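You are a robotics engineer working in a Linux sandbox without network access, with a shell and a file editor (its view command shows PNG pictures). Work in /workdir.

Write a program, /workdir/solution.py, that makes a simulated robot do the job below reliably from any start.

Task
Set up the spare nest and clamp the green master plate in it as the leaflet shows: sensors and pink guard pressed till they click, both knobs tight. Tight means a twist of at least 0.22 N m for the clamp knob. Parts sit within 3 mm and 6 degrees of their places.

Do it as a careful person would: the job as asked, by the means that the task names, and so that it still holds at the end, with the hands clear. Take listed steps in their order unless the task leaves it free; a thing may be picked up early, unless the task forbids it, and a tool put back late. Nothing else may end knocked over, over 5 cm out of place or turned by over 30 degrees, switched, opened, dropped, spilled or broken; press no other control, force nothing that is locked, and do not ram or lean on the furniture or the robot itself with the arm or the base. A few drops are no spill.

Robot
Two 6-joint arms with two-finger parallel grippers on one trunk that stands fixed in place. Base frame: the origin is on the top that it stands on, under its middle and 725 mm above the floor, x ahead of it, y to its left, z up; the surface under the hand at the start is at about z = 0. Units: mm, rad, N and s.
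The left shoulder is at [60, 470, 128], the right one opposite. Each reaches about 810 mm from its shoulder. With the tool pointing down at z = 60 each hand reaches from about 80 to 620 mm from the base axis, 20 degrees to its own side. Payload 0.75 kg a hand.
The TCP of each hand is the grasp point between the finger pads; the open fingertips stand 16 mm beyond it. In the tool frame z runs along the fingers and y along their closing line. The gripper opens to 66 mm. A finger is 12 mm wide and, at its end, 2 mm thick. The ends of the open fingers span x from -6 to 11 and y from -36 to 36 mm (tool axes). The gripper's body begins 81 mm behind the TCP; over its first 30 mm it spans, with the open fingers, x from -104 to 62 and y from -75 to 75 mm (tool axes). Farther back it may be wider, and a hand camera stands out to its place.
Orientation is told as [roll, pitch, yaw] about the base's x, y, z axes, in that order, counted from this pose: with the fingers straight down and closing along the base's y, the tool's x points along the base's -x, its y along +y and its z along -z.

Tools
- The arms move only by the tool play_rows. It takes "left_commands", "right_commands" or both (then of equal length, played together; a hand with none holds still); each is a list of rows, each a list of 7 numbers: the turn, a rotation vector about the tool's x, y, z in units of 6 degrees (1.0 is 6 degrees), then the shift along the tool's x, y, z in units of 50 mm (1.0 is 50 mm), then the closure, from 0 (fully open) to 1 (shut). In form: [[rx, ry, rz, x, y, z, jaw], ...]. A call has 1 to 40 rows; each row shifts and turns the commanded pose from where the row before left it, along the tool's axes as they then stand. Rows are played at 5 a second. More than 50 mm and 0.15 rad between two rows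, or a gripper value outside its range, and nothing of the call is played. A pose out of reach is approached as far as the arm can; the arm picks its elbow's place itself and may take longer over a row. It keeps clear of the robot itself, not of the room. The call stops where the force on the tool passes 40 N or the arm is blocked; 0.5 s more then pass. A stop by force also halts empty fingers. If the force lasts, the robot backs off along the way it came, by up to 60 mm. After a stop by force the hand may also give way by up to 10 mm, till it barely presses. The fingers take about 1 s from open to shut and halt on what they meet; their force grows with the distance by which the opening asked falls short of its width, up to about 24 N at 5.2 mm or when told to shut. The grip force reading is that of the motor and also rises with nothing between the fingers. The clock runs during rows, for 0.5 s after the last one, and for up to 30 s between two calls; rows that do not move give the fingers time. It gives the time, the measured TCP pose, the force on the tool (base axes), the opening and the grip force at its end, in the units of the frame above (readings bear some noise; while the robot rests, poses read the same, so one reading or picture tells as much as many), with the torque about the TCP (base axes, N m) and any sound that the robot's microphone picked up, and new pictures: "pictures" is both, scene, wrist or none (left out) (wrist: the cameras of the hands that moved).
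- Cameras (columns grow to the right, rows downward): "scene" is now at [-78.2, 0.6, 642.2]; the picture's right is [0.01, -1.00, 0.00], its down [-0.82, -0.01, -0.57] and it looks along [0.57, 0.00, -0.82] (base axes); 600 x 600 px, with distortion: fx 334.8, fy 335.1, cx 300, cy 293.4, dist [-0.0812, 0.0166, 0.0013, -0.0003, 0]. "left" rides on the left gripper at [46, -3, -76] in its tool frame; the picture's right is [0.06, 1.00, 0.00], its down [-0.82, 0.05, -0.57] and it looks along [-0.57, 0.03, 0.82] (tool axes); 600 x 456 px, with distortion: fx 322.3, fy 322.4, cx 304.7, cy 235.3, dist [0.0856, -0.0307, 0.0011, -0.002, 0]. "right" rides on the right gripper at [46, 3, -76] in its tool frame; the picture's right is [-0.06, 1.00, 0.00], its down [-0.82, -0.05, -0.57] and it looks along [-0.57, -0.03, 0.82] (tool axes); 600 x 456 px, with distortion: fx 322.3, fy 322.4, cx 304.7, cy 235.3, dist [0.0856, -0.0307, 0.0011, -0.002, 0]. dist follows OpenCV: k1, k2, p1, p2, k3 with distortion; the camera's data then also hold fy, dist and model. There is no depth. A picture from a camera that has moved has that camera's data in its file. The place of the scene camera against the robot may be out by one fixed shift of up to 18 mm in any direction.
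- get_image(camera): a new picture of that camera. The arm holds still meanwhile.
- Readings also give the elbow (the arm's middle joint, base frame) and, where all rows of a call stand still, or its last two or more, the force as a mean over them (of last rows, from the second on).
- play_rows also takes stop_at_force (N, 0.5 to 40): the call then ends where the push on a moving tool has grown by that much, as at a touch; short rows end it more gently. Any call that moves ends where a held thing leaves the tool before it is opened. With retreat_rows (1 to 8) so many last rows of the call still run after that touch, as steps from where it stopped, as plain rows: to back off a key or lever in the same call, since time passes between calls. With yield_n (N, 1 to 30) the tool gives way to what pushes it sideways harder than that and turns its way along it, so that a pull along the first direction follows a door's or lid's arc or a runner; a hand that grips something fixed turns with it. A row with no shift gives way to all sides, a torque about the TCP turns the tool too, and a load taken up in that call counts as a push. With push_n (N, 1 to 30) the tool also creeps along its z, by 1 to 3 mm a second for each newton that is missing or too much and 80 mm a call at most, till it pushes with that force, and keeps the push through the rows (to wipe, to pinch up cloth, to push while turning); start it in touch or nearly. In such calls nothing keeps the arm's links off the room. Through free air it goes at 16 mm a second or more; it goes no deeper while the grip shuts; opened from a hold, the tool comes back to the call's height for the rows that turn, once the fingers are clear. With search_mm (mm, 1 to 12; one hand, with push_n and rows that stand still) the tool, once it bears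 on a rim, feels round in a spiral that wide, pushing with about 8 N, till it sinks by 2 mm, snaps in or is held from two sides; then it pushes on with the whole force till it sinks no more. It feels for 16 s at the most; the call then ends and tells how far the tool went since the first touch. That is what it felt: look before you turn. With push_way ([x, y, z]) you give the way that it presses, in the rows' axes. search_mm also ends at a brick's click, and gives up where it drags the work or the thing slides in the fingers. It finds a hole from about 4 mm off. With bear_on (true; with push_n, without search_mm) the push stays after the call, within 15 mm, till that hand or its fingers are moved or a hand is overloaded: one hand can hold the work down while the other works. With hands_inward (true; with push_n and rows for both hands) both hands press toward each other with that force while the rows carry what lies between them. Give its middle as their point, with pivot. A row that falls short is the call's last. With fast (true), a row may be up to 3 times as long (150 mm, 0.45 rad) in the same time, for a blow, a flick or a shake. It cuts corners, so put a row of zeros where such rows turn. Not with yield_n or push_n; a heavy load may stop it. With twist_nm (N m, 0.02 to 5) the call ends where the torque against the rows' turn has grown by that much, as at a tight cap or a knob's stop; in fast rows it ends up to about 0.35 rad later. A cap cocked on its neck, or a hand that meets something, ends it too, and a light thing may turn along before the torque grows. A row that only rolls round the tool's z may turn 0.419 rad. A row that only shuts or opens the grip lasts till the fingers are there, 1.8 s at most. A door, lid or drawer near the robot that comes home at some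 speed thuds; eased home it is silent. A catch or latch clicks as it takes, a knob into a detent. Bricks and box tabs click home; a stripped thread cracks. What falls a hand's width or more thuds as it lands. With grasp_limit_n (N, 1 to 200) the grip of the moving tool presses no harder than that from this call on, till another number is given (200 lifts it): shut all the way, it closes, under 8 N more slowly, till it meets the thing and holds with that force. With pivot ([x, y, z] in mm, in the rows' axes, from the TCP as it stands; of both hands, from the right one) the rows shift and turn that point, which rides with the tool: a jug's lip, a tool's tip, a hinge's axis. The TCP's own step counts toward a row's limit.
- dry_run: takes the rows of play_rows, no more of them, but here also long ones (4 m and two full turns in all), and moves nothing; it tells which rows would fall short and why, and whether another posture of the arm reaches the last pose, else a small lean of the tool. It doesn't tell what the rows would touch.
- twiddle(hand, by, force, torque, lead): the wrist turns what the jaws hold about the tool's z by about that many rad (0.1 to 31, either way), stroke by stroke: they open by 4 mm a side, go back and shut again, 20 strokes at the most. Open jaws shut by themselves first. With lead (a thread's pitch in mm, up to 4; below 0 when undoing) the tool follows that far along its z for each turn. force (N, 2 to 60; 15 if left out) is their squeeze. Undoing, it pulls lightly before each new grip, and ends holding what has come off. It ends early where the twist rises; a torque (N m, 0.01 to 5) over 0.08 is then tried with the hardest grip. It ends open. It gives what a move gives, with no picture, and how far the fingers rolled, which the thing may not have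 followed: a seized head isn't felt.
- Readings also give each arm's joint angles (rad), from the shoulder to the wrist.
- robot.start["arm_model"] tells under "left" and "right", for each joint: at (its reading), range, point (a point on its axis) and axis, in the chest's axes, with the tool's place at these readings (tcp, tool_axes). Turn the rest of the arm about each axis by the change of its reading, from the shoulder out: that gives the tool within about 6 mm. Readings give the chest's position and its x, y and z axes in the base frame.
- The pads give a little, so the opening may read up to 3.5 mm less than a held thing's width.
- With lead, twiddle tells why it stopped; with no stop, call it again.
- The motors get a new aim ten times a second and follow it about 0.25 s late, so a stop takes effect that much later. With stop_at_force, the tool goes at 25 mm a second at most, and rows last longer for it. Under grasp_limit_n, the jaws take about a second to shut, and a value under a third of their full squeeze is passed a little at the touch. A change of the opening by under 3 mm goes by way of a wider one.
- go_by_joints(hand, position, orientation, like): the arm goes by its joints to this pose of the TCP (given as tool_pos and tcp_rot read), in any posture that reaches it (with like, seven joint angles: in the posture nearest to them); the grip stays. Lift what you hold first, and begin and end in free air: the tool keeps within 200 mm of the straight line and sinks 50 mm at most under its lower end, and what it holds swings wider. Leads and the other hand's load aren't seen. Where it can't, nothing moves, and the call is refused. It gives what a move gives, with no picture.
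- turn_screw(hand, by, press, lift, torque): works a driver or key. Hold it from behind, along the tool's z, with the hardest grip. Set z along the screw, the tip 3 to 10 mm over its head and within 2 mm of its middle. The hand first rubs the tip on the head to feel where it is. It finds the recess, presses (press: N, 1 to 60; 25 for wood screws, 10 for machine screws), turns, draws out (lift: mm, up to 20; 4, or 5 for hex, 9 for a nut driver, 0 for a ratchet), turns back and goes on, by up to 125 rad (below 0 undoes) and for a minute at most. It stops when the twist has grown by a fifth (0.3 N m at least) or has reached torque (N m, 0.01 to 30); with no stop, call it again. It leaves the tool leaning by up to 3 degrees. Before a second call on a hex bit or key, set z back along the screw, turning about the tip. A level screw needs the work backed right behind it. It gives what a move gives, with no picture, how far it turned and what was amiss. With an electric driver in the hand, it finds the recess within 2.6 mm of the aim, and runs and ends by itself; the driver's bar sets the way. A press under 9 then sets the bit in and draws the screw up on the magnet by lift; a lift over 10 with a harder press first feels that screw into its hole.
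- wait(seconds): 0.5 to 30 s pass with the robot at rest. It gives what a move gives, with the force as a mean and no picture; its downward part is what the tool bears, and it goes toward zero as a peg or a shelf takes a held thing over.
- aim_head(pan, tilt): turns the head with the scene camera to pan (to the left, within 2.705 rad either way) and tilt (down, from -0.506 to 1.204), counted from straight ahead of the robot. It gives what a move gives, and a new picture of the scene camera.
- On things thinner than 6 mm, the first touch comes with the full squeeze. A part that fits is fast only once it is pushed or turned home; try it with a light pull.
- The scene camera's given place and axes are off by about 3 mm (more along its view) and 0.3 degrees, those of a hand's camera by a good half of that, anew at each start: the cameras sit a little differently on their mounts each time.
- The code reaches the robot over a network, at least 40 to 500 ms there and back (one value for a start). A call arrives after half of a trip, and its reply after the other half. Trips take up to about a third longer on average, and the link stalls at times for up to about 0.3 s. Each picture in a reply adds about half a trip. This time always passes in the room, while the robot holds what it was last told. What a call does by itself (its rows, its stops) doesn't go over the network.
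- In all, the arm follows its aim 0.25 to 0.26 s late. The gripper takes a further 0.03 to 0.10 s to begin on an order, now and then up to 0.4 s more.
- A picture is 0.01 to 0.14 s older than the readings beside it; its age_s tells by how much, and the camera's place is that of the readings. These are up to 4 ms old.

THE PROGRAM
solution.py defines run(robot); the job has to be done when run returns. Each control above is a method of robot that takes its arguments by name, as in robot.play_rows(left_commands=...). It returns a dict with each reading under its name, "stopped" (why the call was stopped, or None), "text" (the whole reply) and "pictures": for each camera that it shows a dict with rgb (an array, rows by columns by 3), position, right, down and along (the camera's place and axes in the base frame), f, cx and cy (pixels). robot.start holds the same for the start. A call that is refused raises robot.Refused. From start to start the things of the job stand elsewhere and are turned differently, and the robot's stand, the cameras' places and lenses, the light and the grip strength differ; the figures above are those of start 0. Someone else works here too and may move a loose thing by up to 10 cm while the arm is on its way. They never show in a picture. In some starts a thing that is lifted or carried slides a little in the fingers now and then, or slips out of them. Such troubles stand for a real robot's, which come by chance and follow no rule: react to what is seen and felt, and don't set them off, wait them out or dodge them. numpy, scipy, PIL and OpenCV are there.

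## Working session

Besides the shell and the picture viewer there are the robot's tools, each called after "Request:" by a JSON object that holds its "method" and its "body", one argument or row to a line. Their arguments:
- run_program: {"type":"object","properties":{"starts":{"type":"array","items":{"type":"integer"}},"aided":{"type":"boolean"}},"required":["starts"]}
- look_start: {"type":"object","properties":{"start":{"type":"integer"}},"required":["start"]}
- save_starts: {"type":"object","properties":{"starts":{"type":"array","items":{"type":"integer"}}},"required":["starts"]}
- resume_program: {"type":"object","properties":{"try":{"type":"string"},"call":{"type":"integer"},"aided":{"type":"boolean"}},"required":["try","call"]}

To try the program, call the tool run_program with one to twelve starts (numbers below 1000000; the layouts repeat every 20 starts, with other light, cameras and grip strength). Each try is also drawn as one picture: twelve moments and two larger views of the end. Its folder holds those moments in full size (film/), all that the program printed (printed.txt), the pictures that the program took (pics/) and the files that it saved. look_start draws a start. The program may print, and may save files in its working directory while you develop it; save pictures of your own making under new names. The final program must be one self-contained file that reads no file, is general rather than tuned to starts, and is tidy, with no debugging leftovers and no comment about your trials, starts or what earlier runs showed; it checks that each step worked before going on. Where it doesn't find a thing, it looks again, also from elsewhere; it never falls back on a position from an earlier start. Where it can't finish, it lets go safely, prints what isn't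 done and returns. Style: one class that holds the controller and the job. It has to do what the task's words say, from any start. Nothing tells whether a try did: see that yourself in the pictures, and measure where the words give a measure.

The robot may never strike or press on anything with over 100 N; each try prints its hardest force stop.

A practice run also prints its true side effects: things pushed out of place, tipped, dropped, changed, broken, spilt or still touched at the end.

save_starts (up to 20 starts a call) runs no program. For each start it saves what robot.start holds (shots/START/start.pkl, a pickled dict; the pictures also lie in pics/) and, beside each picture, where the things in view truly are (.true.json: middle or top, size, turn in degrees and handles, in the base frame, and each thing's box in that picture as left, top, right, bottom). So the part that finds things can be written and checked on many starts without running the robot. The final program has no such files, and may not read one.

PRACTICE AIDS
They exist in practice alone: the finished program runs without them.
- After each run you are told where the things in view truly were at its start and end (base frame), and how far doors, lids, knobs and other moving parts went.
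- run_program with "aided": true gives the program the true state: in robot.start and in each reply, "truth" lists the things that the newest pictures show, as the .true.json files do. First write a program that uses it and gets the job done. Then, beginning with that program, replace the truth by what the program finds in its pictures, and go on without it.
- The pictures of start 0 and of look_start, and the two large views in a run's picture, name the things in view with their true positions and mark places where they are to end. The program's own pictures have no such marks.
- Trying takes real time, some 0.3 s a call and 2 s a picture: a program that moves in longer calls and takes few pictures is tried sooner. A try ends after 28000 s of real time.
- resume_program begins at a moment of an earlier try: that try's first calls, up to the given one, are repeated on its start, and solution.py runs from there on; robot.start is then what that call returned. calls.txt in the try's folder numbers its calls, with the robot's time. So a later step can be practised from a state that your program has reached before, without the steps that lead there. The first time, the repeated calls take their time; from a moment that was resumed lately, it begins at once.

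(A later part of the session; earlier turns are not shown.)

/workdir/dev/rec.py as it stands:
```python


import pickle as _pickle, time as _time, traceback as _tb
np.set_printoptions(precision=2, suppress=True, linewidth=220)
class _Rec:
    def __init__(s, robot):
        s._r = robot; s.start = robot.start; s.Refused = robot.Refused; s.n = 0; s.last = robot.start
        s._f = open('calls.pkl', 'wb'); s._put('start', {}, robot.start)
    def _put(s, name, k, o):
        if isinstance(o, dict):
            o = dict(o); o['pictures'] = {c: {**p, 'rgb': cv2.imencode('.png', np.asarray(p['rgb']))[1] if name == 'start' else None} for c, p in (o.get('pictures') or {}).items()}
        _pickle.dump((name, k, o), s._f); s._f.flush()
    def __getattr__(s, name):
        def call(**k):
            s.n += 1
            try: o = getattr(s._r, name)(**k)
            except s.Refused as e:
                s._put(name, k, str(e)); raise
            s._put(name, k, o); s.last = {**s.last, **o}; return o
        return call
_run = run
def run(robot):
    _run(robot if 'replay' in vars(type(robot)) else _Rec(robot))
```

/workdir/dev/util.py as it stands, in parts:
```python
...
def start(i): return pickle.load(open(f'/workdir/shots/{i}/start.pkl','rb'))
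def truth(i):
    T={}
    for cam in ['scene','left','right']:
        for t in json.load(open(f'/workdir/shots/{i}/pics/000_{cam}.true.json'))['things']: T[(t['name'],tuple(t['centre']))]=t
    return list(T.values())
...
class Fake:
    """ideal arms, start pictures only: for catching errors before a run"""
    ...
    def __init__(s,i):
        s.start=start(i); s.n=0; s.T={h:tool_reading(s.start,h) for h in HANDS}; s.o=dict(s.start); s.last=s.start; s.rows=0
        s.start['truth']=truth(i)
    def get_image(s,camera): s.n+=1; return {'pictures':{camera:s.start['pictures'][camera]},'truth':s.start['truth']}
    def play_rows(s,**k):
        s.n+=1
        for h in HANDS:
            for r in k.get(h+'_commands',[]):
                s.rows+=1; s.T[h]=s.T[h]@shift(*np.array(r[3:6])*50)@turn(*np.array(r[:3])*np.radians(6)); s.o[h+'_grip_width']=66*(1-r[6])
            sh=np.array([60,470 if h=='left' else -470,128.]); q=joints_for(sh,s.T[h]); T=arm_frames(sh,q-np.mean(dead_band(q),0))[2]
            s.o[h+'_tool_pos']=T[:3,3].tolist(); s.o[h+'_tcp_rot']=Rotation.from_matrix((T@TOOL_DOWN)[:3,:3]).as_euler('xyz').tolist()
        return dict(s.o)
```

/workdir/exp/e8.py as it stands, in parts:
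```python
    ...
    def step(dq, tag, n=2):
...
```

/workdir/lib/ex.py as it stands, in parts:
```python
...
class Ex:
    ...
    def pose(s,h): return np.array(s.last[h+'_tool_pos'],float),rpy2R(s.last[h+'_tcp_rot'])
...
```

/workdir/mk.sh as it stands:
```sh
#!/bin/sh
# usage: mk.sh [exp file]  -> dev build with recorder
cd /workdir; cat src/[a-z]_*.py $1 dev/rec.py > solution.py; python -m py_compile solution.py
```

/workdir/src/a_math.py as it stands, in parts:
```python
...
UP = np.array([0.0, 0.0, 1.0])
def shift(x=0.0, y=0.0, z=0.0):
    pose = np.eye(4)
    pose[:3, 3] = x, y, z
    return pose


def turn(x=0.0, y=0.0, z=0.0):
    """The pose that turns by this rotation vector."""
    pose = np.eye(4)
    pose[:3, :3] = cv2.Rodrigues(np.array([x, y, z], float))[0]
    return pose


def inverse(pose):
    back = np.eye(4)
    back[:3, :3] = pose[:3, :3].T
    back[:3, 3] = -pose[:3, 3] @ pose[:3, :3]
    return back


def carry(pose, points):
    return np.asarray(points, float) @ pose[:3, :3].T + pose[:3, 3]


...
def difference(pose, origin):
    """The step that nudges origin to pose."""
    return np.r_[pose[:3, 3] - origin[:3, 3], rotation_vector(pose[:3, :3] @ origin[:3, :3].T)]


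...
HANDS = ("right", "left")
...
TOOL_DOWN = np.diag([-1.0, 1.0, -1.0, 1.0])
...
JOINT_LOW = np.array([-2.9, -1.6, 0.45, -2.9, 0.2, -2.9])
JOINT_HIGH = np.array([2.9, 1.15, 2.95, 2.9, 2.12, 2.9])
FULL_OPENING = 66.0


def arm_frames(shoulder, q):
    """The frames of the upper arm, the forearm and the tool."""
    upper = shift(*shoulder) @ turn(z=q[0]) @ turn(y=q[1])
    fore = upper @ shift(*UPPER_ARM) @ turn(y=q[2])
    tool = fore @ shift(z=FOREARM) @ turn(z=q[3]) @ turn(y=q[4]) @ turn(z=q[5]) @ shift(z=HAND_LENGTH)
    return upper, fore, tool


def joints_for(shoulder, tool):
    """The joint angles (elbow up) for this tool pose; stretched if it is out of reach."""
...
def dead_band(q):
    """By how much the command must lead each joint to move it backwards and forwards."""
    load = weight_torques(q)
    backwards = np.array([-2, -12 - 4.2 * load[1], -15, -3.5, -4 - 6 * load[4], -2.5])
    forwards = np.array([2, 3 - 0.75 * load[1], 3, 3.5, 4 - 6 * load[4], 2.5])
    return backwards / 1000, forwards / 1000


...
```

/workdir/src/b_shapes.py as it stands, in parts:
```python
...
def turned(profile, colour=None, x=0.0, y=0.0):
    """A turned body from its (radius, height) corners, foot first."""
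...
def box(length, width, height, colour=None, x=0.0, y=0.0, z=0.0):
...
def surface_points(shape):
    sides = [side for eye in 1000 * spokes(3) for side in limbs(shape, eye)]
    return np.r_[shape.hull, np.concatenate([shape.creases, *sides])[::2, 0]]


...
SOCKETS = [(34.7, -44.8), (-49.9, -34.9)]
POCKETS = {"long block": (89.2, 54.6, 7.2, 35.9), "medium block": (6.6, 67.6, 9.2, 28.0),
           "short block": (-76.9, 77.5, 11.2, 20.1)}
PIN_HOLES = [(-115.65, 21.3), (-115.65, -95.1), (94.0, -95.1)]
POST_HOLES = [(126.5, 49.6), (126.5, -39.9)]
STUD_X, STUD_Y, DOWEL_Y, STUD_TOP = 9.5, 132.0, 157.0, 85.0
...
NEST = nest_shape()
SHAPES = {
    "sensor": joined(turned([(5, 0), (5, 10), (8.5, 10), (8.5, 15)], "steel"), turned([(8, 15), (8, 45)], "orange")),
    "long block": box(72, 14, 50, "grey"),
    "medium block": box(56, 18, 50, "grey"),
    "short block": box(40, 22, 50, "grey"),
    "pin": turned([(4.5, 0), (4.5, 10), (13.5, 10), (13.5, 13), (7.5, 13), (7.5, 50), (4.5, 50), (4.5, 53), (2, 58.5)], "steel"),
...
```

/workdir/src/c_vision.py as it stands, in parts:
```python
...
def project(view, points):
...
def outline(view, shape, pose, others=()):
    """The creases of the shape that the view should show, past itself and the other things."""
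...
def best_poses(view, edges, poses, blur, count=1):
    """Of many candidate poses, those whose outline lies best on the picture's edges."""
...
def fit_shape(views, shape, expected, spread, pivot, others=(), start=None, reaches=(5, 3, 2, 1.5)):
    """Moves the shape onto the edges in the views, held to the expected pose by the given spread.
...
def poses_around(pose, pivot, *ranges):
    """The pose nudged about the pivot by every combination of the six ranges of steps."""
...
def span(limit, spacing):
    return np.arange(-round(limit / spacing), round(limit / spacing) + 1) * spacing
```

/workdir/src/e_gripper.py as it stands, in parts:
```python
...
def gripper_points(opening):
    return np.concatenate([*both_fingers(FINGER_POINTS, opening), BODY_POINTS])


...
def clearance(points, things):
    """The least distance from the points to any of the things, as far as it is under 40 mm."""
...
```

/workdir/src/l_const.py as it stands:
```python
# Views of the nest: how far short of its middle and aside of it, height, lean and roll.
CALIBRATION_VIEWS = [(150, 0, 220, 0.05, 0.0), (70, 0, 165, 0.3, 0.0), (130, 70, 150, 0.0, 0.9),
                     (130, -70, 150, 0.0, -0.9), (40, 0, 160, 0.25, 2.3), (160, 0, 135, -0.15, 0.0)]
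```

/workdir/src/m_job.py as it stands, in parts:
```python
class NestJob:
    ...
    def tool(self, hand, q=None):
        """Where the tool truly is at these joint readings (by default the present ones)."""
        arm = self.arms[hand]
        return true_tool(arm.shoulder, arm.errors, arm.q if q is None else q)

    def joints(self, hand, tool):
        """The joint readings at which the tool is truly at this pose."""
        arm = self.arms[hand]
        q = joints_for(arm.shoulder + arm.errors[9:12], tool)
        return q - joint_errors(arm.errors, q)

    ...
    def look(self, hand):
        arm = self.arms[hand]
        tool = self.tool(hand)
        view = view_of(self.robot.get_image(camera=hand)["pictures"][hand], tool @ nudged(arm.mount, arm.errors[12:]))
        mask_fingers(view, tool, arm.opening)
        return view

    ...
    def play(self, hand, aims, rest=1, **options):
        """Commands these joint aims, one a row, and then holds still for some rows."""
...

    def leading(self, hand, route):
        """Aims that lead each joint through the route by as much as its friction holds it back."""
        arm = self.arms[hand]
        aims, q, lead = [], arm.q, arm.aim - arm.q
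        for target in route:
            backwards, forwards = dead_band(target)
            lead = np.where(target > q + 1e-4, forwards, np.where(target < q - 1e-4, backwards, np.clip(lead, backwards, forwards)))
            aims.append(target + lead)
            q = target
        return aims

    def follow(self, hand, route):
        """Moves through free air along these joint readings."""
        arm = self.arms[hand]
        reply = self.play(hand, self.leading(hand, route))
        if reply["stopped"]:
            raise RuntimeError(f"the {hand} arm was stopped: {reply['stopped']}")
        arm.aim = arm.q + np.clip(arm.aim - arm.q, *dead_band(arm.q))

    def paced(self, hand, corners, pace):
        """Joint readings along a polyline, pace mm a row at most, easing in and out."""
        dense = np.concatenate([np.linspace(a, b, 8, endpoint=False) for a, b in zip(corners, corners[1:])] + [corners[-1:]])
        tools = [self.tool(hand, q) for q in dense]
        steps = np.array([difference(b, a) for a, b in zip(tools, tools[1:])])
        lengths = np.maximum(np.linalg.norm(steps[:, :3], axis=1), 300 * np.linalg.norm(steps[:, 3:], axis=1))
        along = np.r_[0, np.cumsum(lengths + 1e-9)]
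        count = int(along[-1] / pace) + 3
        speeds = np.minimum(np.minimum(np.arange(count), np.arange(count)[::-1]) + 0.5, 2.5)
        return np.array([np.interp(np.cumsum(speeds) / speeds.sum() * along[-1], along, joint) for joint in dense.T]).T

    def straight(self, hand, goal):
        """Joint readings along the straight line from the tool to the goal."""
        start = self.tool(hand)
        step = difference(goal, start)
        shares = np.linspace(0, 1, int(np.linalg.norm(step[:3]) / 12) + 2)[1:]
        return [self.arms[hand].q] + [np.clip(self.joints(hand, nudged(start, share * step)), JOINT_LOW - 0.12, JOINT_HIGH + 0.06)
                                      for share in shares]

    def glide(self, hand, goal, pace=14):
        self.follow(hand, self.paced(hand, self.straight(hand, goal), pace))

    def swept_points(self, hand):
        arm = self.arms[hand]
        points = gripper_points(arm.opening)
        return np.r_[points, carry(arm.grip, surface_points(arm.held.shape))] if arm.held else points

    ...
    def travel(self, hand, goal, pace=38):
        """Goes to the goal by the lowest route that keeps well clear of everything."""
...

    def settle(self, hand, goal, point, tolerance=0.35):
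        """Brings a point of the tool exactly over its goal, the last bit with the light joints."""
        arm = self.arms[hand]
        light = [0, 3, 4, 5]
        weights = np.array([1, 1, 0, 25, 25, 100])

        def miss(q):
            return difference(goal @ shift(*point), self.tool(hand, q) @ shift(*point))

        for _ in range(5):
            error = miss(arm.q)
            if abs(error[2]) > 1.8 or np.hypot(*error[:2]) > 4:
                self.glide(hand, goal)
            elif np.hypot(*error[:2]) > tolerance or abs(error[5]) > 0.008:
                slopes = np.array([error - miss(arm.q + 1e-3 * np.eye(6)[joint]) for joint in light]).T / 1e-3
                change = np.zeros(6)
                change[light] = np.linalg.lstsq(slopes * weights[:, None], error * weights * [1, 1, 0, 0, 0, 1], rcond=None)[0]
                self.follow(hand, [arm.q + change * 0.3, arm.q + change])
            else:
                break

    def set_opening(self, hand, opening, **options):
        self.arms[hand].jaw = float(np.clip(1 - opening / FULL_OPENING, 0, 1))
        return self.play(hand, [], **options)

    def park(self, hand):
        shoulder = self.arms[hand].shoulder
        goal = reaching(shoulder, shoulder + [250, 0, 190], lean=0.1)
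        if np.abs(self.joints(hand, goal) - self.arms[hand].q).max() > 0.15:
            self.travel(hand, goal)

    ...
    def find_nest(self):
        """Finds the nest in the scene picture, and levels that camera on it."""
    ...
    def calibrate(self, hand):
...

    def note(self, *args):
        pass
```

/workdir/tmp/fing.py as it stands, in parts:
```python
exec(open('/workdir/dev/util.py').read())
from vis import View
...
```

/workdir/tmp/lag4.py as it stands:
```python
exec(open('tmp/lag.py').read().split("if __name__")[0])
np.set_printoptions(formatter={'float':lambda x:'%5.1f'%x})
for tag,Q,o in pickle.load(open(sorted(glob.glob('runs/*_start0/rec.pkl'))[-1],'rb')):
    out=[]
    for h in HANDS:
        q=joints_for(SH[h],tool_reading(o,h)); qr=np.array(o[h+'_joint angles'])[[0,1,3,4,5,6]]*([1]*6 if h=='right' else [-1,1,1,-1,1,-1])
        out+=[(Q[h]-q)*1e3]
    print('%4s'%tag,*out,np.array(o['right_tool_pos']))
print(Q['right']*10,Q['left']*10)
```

```bash
cd /workdir && sed -i "s/+(\[(Q\[h\]-qr)\*1e3\] if h=='right' else \[\])//" tmp/lag4.py; python tmp/lag4.py
```

```text
  go [  2.3  -7.4   1.1  -0.9   0.9  -1.8] [ -2.1  -3.3   1.3   2.0   1.4  -8.0] [451.7 -113.6  74.8]
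zero [  0.0  -6.5  -6.5   4.2   4.3  -6.4] [ -1.9  -4.3  -6.2   0.5   2.9  -4.3] [450.7 -114.2  73.0]
zero [ -0.0  -9.1  -5.3   1.3   2.3  -4.2] [  1.4  -3.5  -7.3  -1.0   3.5  -0.8] [450.1 -113.9  72.0]
  q5 [  1.3  -9.1  -6.2   1.6   3.8  -8.7] [  4.1  -4.8  -6.3  -0.1   2.0  -1.0] [449.4 -113.6  71.8]
  q5 [  1.9 -11.6  -3.6   0.9  -1.0  -5.2] [  3.9  -4.8  -7.2  -1.1   3.7  -3.6] [447.9 -113.2  71.3]
  q5 [  2.9 -13.2  -2.3  -0.1  -3.3  -0.1] [  4.9  -5.0  -8.0  -0.0   3.8  -4.4] [446.7 -112.8  70.9]
  q5 [  2.3 -14.5  -1.4  -0.7  -2.1  -2.5] [  2.9  -5.4  -7.4   0.4   3.0  -3.2] [445.4 -111.4  70.5]
  q5 [  1.2 -13.7  -2.7   1.0  -0.5  -4.5] [  4.2  -5.3  -6.8  -0.2   2.9  -3.6] [444.0 -110.4  70.6]
  q5 [  1.0 -13.8  -3.1   1.2  -1.9  -0.7] [  3.2  -6.2  -6.2  -0.3  -0.4  -6.4] [442.4 -109.8  70.5]
  q5 [  1.8 -14.7  -3.3   0.5   0.1  -3.8] [  3.6  -6.2  -5.0  -0.5  -1.0  -4.7] [441.5 -109.0  70.0]
  q5 [  2.5 -13.5  -5.5   1.6   2.9 -13.8] [  2.0  -5.8  -6.8   2.4   1.1  -9.3] [440.7 -108.6  70.0]
  q3 [  2.1 -14.9  -1.3   2.8  -0.1 -17.5] [  1.8  -7.7  -2.2  -0.3  -1.1  -4.4] [440.6 -108.7  69.9]
  q3 [  2.2 -14.3  -0.9   2.6   0.9 -19.4] [  1.5  -7.0  -1.6   1.2   1.3  -4.8] [440.5 -108.8  69.8]
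  q3 [  2.1 -13.9  -1.3   0.5   3.6 -21.0] [  1.7  -6.6  -2.7  -1.2   0.4  -0.2] [440.2 -108.5  69.3]
  q3 [  2.4 -13.0  -7.0  -0.9  12.9 -20.0] [  2.1  -6.3  -2.8   0.2   1.9  -3.8] [440.1 -108.4  67.5]
  q3 [  3.1 -11.0  -9.5  -3.3  18.2 -19.7] [  2.5  -6.8  -1.0  -1.5   2.0  -0.2] [440.1 -108.3  67.2]
  q3 [  3.2 -11.2  -7.0  -3.3  16.2 -26.8] [  0.7  -8.1   0.9   0.5  -1.2  -5.2] [439.9 -108.5  67.3]
  q3 [  3.6 -14.3   0.8  -4.5   9.8 -28.6] [  1.1  -7.9   0.5  -1.9  -0.6  -4.4] [439.9 -108.5  67.4]
  q3 [  3.1 -15.8   5.1  -3.1   8.2 -22.4] [  1.3  -8.2   1.3   0.1   0.5  -4.3] [440.0 -108.4  67.3]
  q5 [  1.5 -14.0   0.9  -6.0  10.1 -25.7] [ -2.1  -8.7   0.6  -0.4  -0.7  -6.8] [439.9 -108.5  67.0]
  q5 [ -0.7 -14.0   1.3  -7.5   8.4 -21.9] [ -3.5  -7.9  -1.4  -1.5  -0.7  -3.3] [440.0 -108.4  67.1]
  q5 [ -2.8 -14.1   1.6  -9.9   7.1 -16.9] [ -1.1  -8.1  -2.6  -0.8  -3.3   2.7] [440.1 -108.2  67.1]
  q5 [ -4.9 -14.1   1.3 -11.5   6.2 -15.0] [ -4.1  -8.3  -2.6   1.1  -1.8  -9.7] [440.2 -108.1  67.0]
  q5 [ -6.4 -15.1   0.7  -6.0   6.8 -17.1] [ -1.2  -8.4  -3.2  -0.2  -1.3  -2.9] [441.6 -109.2  66.2]
  q5 [ -8.3 -15.1   1.1  -8.1   2.9 -26.0] [ -1.7  -8.7  -3.8   0.8  -0.1  -1.8] [441.4 -109.4  66.3]
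  q5 [ -3.7 -14.4  -6.4   0.4   5.7  -6.1] [ -0.2  -8.4  -4.7  -2.1   0.7   1.8] [444.5 -114.1  64.4]
  q5 [ -2.8 -14.6  -8.6   3.1   3.7  -3.7] [ -1.6  -7.9  -5.9  -1.9   3.1  -3.7] [445.7 -116.3  63.6]
  q5 [ -1.8 -14.7  -9.3   1.1   5.5  -0.5] [ -0.9  -9.4  -4.1   0.2   0.7  -4.8] [447.2 -117.1  63.3]
  q5 [ -2.1 -16.0  -7.9   1.5   0.7  -1.2] [  0.1  -9.3  -5.8  -0.0   1.8   2.9] [447.9 -118.3  63.0]
   + [ 29.3  15.3   9.4  12.1  22.0 -50.5] [  1.8   0.6  -5.1   1.3   2.2  -8.1] [442.2 -119.1  60.5]
   - [ -0.5 -49.1  -5.9  -2.1  -3.3  -2.8] [ -0.6 -32.2 -15.7  -3.4  -0.4  -3.3] [450.4 -116.3  75.4]
  up [  0.0  -9.7  -2.7  -1.4   4.4   2.2] [ -0.9  -5.9  -4.4  -1.8   0.7  -0.9] [450.1 -117.1  67.8]
   + [ 28.4  12.4  11.8  14.7  22.5 -46.7] [  4.2  -3.7  -1.2  -0.2   1.9   3.1] [442.6 -118.8  59.6]
   - [ -0.6 -47.7  -1.2  -1.7  -1.6   4.0] [  0.9 -31.7 -12.7  -3.7  -0.9   3.1] [451.6 -115.3  77.5]
  up [  0.6 -10.3   2.9  -1.4  -7.8  -0.8] [ -0.6  -0.5  -6.8  -0.6   3.6  -3.9] [449.5 -118.0  69.2]
   + [ 27.5  12.7  16.8  10.5  17.6 -47.6] [  1.2  -4.5  -0.7   1.0   0.7   4.9] [442.0 -117.6  61.3]
   - [ -2.5 -46.3  -4.7   1.0  -4.0  -1.2] [ -5.6 -29.2 -15.7  -0.7   1.1  -8.7] [450.3 -115.8  77.2]
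  up [ -1.5  -9.8   7.0   0.5  -5.6  -1.1] [ -1.3  -3.3  -5.5  -0.5   0.9   3.3] [450.1 -116.5  70.6]
   + [ 28.2  12.2  19.3  10.9  13.3 -46.2] [  4.2  -6.2  -0.2   0.2   1.2   3.2] [442.1 -118.1  61.8]
   - [ -1.7 -54.6   4.9  -2.1 -12.8  -2.6] [ -2.5 -29.9 -11.6  -0.8  -6.4  -2.0] [450.3 -115.5  75.7]
  up [ -1.2 -10.0   3.1   2.2  -3.0   0.2] [ -3.2  -2.8  -2.8   1.6  -0.7   0.0] [450.1 -117.2  69.3]
   + [ 29.0  15.4  12.5  12.3  18.6 -49.2] [  4.0  -1.1  -2.8   0.6   3.8   2.8] [442.2 -118.9  61.5]
   - [ -3.2 -49.0  -4.8  -2.4  -2.6   1.4] [ -1.2 -31.1 -10.3  -3.7  -3.9   2.8] [449.7 -114.9  75.8]
  up [ -1.7 -13.9   3.3  -0.1  -8.0   0.8] [ -2.1  -3.0  -1.8  -0.8  -0.8  -2.5] [448.7 -117.4  67.4]
[  7.1   7.0  10.3   0.6  14.6   2.6] [ -3.1   1.3  17.5   0.6  14.0   2.6]
```

```bash
cd /workdir && cat > src/d_kinds.py <<'E'
def kind_of(name, grips, flips=False, is_round=False, half_turn=True):
    """A kind of part. Each grip is (spot between the pads, how far toward the tips, closing axis, width)."""
    shape = SHAPES[name]
    middle = shift(z=shape.bounds[1][2] / 2)
    spins = np.arange(24) * np.pi / 12 if is_round else (0, np.pi) if half_turn else (0,)
    overturns = (np.eye(4), middle @ turn(x=np.pi) @ inverse(middle)) if flips else (np.eye(4),)
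    return SimpleNamespace(name=name, shape=shape, grips=grips, is_round=is_round, middle=middle[:3, 3],
                           symmetries=[turn(z=spin) @ overturn for overturn in overturns for spin in spins])


ACROSS, ALONG, BACKWARDS = np.eye(4), turn(z=np.pi / 2), turn(z=np.pi)
KINDS = {kind.name: kind for kind in (
    kind_of("sensor", [((0, 0, 32), 2, ACROSS, 16)], is_round=True),
    kind_of("long block", [((0, 0, 37), 0, ACROSS, 14)], flips=True),
    kind_of("medium block", [((0, 0, 37), 0, ACROSS, 18)], flips=True),
    kind_of("short block", [((0, 0, 37), 0, ACROSS, 22), ((0, 0, 37), 0, ALONG, 40)], flips=True),
    kind_of("pin", [((0, 0, 35), 0, ACROSS, 15)], is_round=True),
    kind_of("post", [((0, 0, 44), 0, ACROSS, 16)], is_round=True),
    kind_of("pillar", [((0, 0, 32), 0, ACROSS, 24)], flips=True),
    kind_of("finger", [((0, 0, 5), 12, ACROSS, 22), ((0, 0, 5), 12, BACKWARDS, 22)], flips=True, half_turn=False),
    kind_of("collar", [((0, 0, 4.5), 12.5, ACROSS, 22)], flips=True, is_round=True),
    kind_of("knob", [((0, 0, 20), 6, ACROSS, 34)], is_round=True),
    kind_of("guard", [((0, 0, 12), 7, ACROSS, 26)], is_round=True))}


def grasps_of(kind, pitches):
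    """The tool's poses in the part's axes, pitched about the closing axis."""
    return [SimpleNamespace(tool=shift(*spot) @ closing @ turn(y=pitch) @ TOOL_DOWN @ shift(z=-depth), width=width, pitch=pitch)
            for spot, depth, closing, width in kind.grips for pitch in pitches]


E
python - <<'E'
s=open('/workdir/src/m_job.py').read()
old=s[s.index('    def leading'):s.index('    def paced')]
new='''    def leading(self, hand, route):
        """Aims that lead each joint through the route by as much as its friction holds it back."""
        arm = self.arms[hand]
        aims, reached, lead = [], arm.q, arm.aim - arm.q
        for target in route:
            backwards, forwards = dead_band(target)
            moves = np.abs(target - reached) > SMALLEST_MOVE
            lead = np.where(moves, np.where(target > reached, forwards, backwards), np.clip(lead, backwards, forwards))
            reached = np.where(moves, target, reached)
            aims.append(target + lead)
        return aims

    def follow(self, hand, route, exact=False):
        """Moves through free air along these joint readings.

        The robot's solver stops up to a millimetre short of a row. In an exact move a slight
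        rocking of the wrist keeps it working.
        """
        arm = self.arms[hand]
        aims = np.array(self.leading(hand, [*route, route[-1]]))
        if exact:
            aims[-2::-2, 5] += 0.028
        reply = self.play(hand, aims, rest=0)
        if reply["stopped"]:
            raise RuntimeError(f"the {hand} arm was stopped: {reply['stopped']}")
        arm.aim = arm.q + np.clip(arm.aim - arm.q, *dead_band(arm.q))

'''
s=s.replace(old,new)
s=s.replace('''self.follow(hand, self.paced(hand, self.straight(hand, goal), pace))''','''self.follow(hand, self.paced(hand, self.straight(hand, goal), pace), exact=True)''')
old=s[s.index('    def settle'):s.index('    def set_opening')]
new='''    def settle(self, hand, goal, point, tolerance=0.6, height_tolerance=2.5):
        """Brings a point (in tool axes) over its goal, the last bit with the light joints alone."""
        arm = self.arms[hand]
        weights = np.array([1, 1, 0.3, 25, 25, 100])

        def miss(q):
            return difference(goal @ shift(*point), self.tool(hand, q) @ shift(*point))

        for _ in range(4):
            error = miss(arm.q)
            off_height = abs(error[2]) > height_tolerance
            if not off_height and np.hypot(*error[:2]) < tolerance and abs(error[5]) < 0.012:
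                break
            heavy = [2] if error[2] < 0 else [1]
            used = [0, 3, 4, 5] + (heavy if off_height else [])
            slopes = np.array([error - miss(arm.q + 1e-3 * np.eye(6)[joint]) for joint in used]).T / 1e-3
            change = np.zeros(6)
            change[used] = np.linalg.lstsq(slopes * weights[:, None], error * weights * [1, 1, 0.8 * off_height, 0, 0, 1], rcond=None)[0]
            self.follow(hand, [arm.q + change * 0.6, arm.q + change], exact=True)

'''
s=s.replace(old,new)
s=s.replace("surface_points(arm.held.shape)","surface_points(arm.held.shape)")
s=s.replace('''    def note(self, *args):
        pass


''','''    def note(self, *args):
        pass

''')
open('/workdir/src/m_job.py','w').write(s)
s=open('/workdir/src/a_math.py').read()
s=s.replace('FULL_OPENING = 66.0\n','SMALLEST_MOVE = np.array([0.3, 3.0, 1.5, 0.5, 0.5, 0.5]) / 1000\nFULL_OPENING = 66.0\n')
open('/workdir/src/a_math.py','w').write(s)
E
cat > src/n_handle.py <<'E'
    # ------------------------------------------------------------------------ planning

    def strain(self, hand, tool):
        """How awkward this tool pose is for the arm; None if it cannot work there."""
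        lean = np.arccos(np.clip(-tool[2, 2], -1, 1))
        if lean > 1.15 or abs(tool[2, 1]) > 0.5:
            return None
        q, above = self.joints(hand, tool), self.joints(hand, shift(z=APPROACH) @ tool)
        if (np.minimum(q, above) < JOINT_LOW).any() or (np.maximum(q, above) > JOINT_HIGH).any():
            return None
        return 4 * lean ** 2 + 8 * tool[2, 1] ** 2 + 4 * max(1.0 - q[2], 0) ** 2 + 0.03 * q[5] ** 2 + 0.5 * q[3] ** 2

    def crowding(self, tool, opening, things):
        """A penalty for things near the gripper on its way down to this pose; None if it would hit one."""
        points = carry(tool, gripper_points(opening))
        tips = gripper_points(opening)[:, 2] > -8
        tall = [thing for thing in things if thing.kind != "bench"]
        at_tips = min(clearance(points[tips] + lift * UP, tall) for lift in (0, 20, 40))
        at_body = min(clearance(points[~tips] + lift * UP, things) for lift in (0, APPROACH))
        if at_tips < 0.3 or at_body < 5:
            return None
        return 0.5 * max(1 - at_tips / 6, 0) + 1.0 * max(1 - at_body / 22, 0) ** 2

    def best_pose(self, hand, poses, grasp, things):
        """Of equivalent poses of a part, the one that is easiest for this grasp, with its cost."""
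        strains = [(self.strain(hand, pose @ grasp.tool), index) for index, pose in enumerate(poses)]
        best = (np.inf, None)
        for strain, index in sorted(entry for entry in strains if entry[0] is not None):
            if strain >= best[0]:
                break
            crowding = self.crowding(poses[index] @ grasp.tool, grasp.width + FINGER_PLAY, things)
            if crowding is not None and strain + crowding < best[0]:
                best = strain + crowding, poses[index]
        return best

    def best_carry(self, part, goals, hands=HANDS, pitches=PITCHES):
        """The easiest way for one hand to take the part and set it down at one of the goal poses."""
        things = self.things(part)
        starts = [part.pose @ symmetry for symmetry in KINDS[part.kind].symmetries]
        best = SimpleNamespace(cost=np.inf)
        for grasp in grasps_of(KINDS[part.kind], pitches):
            for hand in hands:
                bounds = [min((strain for pose in poses if (strain := self.strain(hand, pose @ grasp.tool)) is not None), default=np.inf)
                          for poses in (starts, goals)]
                if sum(bounds) < best.cost:
                    (taking, start), (setting, goal) = (self.best_pose(hand, poses, grasp, things) for poses in (starts, goals))
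                    if taking + setting < best.cost:
                        best = SimpleNamespace(cost=taking + setting, hand=hand, grasp=grasp, start=start, goal=goal)
        return best

    # ------------------------------------------------------------------------ handling

    def measure(self, view, part, reach):
        """Refits a standing part that lies within reach of where it is thought to be."""
        kind, others = KINDS[part.kind], self.things(part)
        middle = carry(part.pose, kind.middle)
        others = [thing for thing in others if thing.kind != "bench" and np.linalg.norm(thing.pose[:3, 3] - middle) < 300]
        edges = outline(view, part.shape, part.pose, others)
        if len(edges) < 15:
            return None
        turns = 0 if kind.is_round else span(0.02 * reach, 0.05)
        shifts = span(reach, max(reach / 12, 0.7))
        starts = best_poses(view, edges, poses_around(part.pose, middle, shifts, shifts, 0, 0, 0, turns), 1.5, 3)
        spread = [20, 20, 1.5, 0.006, 0.006, 0.3]
        fit = max((fit_shape([view], part.shape, part.pose, spread, middle, others, start) for start in starts), key=lambda trial: trial.count)
        self.note('measure', view, part, fit)
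        return fit

    def measure_held(self, hand, view, spread):
        """Refits the held part between the fingers."""
        arm = self.arms[hand]
        in_tool = SimpleNamespace(**{**vars(view), "pose": inverse(self.tool(hand)) @ view.pose})
        fit = fit_shape([in_tool], arm.held.shape, arm.grip, spread, np.array([0, 0, 5.0]), reaches=(8, 5, 3, 2, 1.5))
        self.note('held', in_tool, arm.held, fit)
        return fit

    def take(self, part, plan):
        hand, arm = plan.hand, self.arms[plan.hand]
        part.pose = plan.start
        arm.jaw = 0.0
        for height, reach in ((APPROACH + 15, 18), (24, 4)):
            goal = shift(z=height) @ part.pose @ plan.grasp.tool
            (self.travel if reach > 10 else self.glide)(hand, goal)
            part.pose = self.measure(self.look(hand), part, reach).pose
            arm.jaw = 1 - min((plan.grasp.width + FINGER_PLAY + 6) / FULL_OPENING, 1)
        goal = part.pose @ plan.grasp.tool
        self.glide(hand, shift(z=2) @ goal)
        self.settle(hand, goal, [0, 0, 5], 1.0)
        self.note('pre', hand, difference(goal, self.tool(hand)))
        self.set_opening(hand, 0, rest=2)
        arm.held, arm.grip = part, inverse(self.tool(hand)) @ part.pose
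        self.glide(hand, shift(z=APPROACH) @ self.tool(hand), pace=20)
        arm.grip = self.measure_held(hand, self.look(hand), [1.5, 1.5, 1.5, 0.04, 0.04, 0.04]).pose

    def hover(self, hand, goal, mouth):
        """Brings the held part, by eye, to just above where it meets its seat; gives the seat as seen."""
        arm = self.arms[hand]
        self.travel(hand, shift(z=mouth + 36) @ goal @ inverse(arm.grip))
        view = self.look(hand)
        arm.grip = self.measure_held(hand, view, [1.0, 1.0, 1.0, 0.03, 0.03, 0.03]).pose
        held = SimpleNamespace(shape=arm.held.shape, pose=self.tool(hand) @ arm.grip)
        fit = fit_shape([view], NEST, self.nest.pose, [1.5] * 3 + [0.004] * 3, goal[:3, 3], [held, *self.parts_on_nest()], reaches=(6, 4, 3, 2, 1.5))
        self.note('nest', view, self.nest, fit)
        goal = fit.pose @ inverse(self.nest.pose) @ goal
        above = shift(z=mouth + 6) @ goal @ inverse(arm.grip)
        self.glide(hand, above)
        self.settle(hand, above, arm.grip[:3, 3], height_tolerance=4)
        return goal

    def parts_on_nest(self):
        return [part for part in self.things() if part.kind in KINDS and np.linalg.norm(part.pose[:2, 3] - self.nest.pose[:2, 3]) < 220]

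    def press(self, hand, force, rows=5, **options):
        """Lets the tool creep straight down till it pushes with this force."""
        arm = self.arms[hand]
        reply = self.play(hand, [], rest=rows, push_n=force, push_way=(-self.tool(hand)[2, :3]).tolist(), **options)
        arm.aim = arm.q + np.mean(dead_band(arm.q), 0)
        return reply

    def release(self, hand):
        arm = self.arms[hand]
        arm.held.pose = self.tool(hand) @ arm.grip
        self.set_opening(hand, arm.opening + FINGER_PLAY, rest=2)
        arm.held = None
        self.glide(hand, shift(z=APPROACH) @ self.tool(hand), pace=20)


E
cat >> src/l_const.py <<'E'
APPROACH = 50.0
FINGER_PLAY = 12.0
PITCHES = np.radians(sorted(range(-60, 61, 6), key=abs))


E
cat > dev/aid.py <<'E'
NAMES = {'nest pin': 'pin', 'guide post': 'post', 'long rest block': 'long block', 'medium rest block': 'medium block', 'short rest block': 'short block',
         'clamp pillar': 'pillar', 'clamp finger': 'finger', 'brass collar': 'collar', 'orange sensor': 'sensor', 'clamp knob': 'knob'}
def dbg_draw(view, shape, pose, name, text=''):
    P = project(view, carry(pose, outline(view, shape, pose)[:, 0]))
    im = np.ascontiguousarray(view.rgb[..., ::-1]).astype('u1')
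    if len(P) == 0: P = np.array([[300., 228.]])
    c = (P.min(0)+P.max(0))/2; r = max(np.ptp(P, axis=0).max()/2+22, 40); k = 170/r; o = c-r
    im = cv2.warpAffine(im, np.array([[k, 0, -o[0]*k], [0, k, -o[1]*k]]), (340, 340), flags=cv2.INTER_LINEAR)
    for u in P: cv2.circle(im, tuple(np.round((u-o)*k*8).astype(int)), 5, (0, 255, 0), -1, cv2.LINE_AA, 3)
    im = np.ascontiguousarray(im[::-1, ::-1]); cv2.putText(im, name+' '+text, (4, 14), 0, .45, (0, 255, 255), 1, cv2.LINE_AA)
    cv2.imwrite(f'dbg_{name}.jpg', im)
class Exp(NestJob):
    def log(self, *a):
        print(self.robot.n, *a, file=open('notes.txt', 'a'))
    def note(self, what, *a):
        if what in ('measure', 'held', 'nest'):
            view, part, fit = a
            self.log(what, part.kind, 'share %.2f n %d' % (fit.share, fit.count), 'step', fit.step[:3], np.degrees(fit.step[3:]), 'sd', np.sqrt(np.diag(fit.covariance))[:3])
            dbg_draw(view, part.shape, fit.pose, '%03d_%s' % (self.robot.n, what), '%.2f' % fit.share)
        elif what == 'pre': self.log(what, a[1][:3], np.degrees(a[1][3:]))
    def begin(j, hands=HANDS):
        j.furniture = [SimpleNamespace(kind='bench', shape=box(2000, 2000, 100), pose=np.eye(4))]
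        for h in HANDS: j.park(h)
        j.find_nest()
        for h in hands: j.calibrate(h)
        off = j.nest.pose[:3, 3]-[405, 50, 0]
        T = {(t['name'], tuple(t['centre'])): t for t in j.robot.start['truth']+j.robot.last['truth']}
        for t in T.values():
            if t['name'] in NAMES:
                k = NAMES[t['name']]
                j.parts.append(SimpleNamespace(kind=k, shape=SHAPES[k], pose=shift(t['centre'][0]+off[0], t['centre'][1]+off[1], t['foot_top_z'][0])@turn(z=np.radians(t['yaw']))))
        j.furniture += [SimpleNamespace(kind='wall', shape=box(100, 2000, 900), pose=shift(800, 0, 0)),
                        SimpleNamespace(kind='leaflet', shape=box(20, 430, 300, x=10), pose=shift(567, 45, 0)@turn(y=.594)),
                        SimpleNamespace(kind='pole', shape=turned([(60, 0), (60, 40), (40, 40), (40, 600)]), pose=shift(*off)),
                        SimpleNamespace(kind='rack', shape=box(125, 238, 15), pose=shift(510, -285, 0))]
    def say(j, tag, hand, goal, reply=None):
        a = j.arms[hand]; d = difference(j.tool(hand)@a.grip, goal)
        txt = '' if reply is None else ' | '.join(l for l in reply['text'].split('\n') if not l.startswith(('left', 'right', 'chest', 'head')))
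        j.log(tag, d[:3], np.degrees(d[3:]), 'F', a.force, 'w', a.opening, txt)
E
cat > exp/e9.py <<'E'
def run(robot):
    j = Exp(robot); j.begin(('right',))
    jobs = [('sensor', SOCKETS[1], 8), ('pin', PIN_HOLES[1], 0), ('pin', PIN_HOLES[2], 0), ('post', POST_HOLES[1], 0), ('pillar', (STUD_X, -144.5), 0)]
    done = []
    for kind, (x, y), click in jobs:
        seat = j.nest.pose@shift(x, y, 15 if kind == 'pillar' else 5)@turn(z=np.pi/2); mouth = 70 if kind == 'pillar' else 10
        part = [p for p in j.parts if p.kind == kind and not any(p is d for d in done)][0]; done.append(part)
        plan = j.best_carry(part, [seat@s for s in KINDS[kind].symmetries], ('right',)); h = plan.hand
        j.log('plan', kind, plan.cost, np.degrees(plan.grasp.pitch))
        j.take(part, plan); j.say('held', h, plan.goal)
        goal = j.hover(h, plan.goal, mouth); j.say('above', h, goal)
        r = j.press(h, 6, 10); j.say('press', h, goal, r)
        if (j.tool(h)@j.arms[h].grip)[2, 3]-goal[2, 3] > 5:
            r = j.press(h, 10, 2, search_mm=5); j.say('search', h, goal, r)
        if click: r = j.press(h, 20, 10); j.say('click', h, goal, r)
        j.release(h); j.measure(j.look(h), part, 4)
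    j.park('right'); robot.get_image(camera='scene')
E
sed -i 's#cat src/\[a-z\]_\*.py $1 dev/rec.py#cat src/[a-z]_*.py "$@" dev/rec.py#' mk.sh
python - <<'E'
s=open('/workdir/dev/util.py').read()
s=s.replace("s.start['truth']=truth(i)","s.start['truth']=truth(i); s.Q={}")
s=s.replace("q=joints_for(sh,s.T[h]); T=arm_frames(sh,q-np.mean(dead_band(q),0))[2]","c=joints_for(sh,s.T[h]); b,f=dead_band(c); s.Q[h]=q=np.clip(s.Q.get(h,c),c-f,c-b); T=arm_frames(sh,q)[2]")
open('/workdir/dev/util.py','w').write(s)
E
cat > dev/dry.py <<'E'
exec(open('/workdir/dev/util.py').read()); exec(open('/workdir/dev/aid.py').read()); exec(open(sys.argv[1]).read())
r=Fake(int(sys.argv[2]) if len(sys.argv)>2 else 0)
os.makedirs('/tmp/dry',exist_ok=True); os.chdir('/tmp/dry'); os.system('rm -f *')
Exp.sight_nest=lambda s,h,d: s.arms[h].sightings.append(0)
def _fit(views,shape,expected,*a,**k): return SimpleNamespace(pose=expected,share=1.,count=100,step=np.zeros(6),covariance=np.eye(6))
_fn=Exp.find_nest
def fn(s):
    global fit_shape
    _fn(s); fit_shape=_fit
Exp.find_nest=fn
t0=time.time(); run(r); print('calls',r.n,'rows',r.rows,'cpu',time.time()-t0); os.system('grep -v share notes.txt | cut -c1-150')
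E
python dev/dry.py exp/e9.py
```

```text
Traceback (most recent call last):
  File "/workdir/dev/dry.py", line 1, in <module>
    exec(open('/workdir/dev/util.py').read()); exec(open('/workdir/dev/aid.py').read()); exec(open(sys.argv[1]).read())
    ~~~~^^^^^^^^^^^^^^^^^^^^^^^^^^^^^^^^^^^^^
  File "<string>", line 2, in <module>
  File "/workdir/src/n_handle.py", line 3
    def strain(self, hand, tool):
IndentationError: unexpected indent
```

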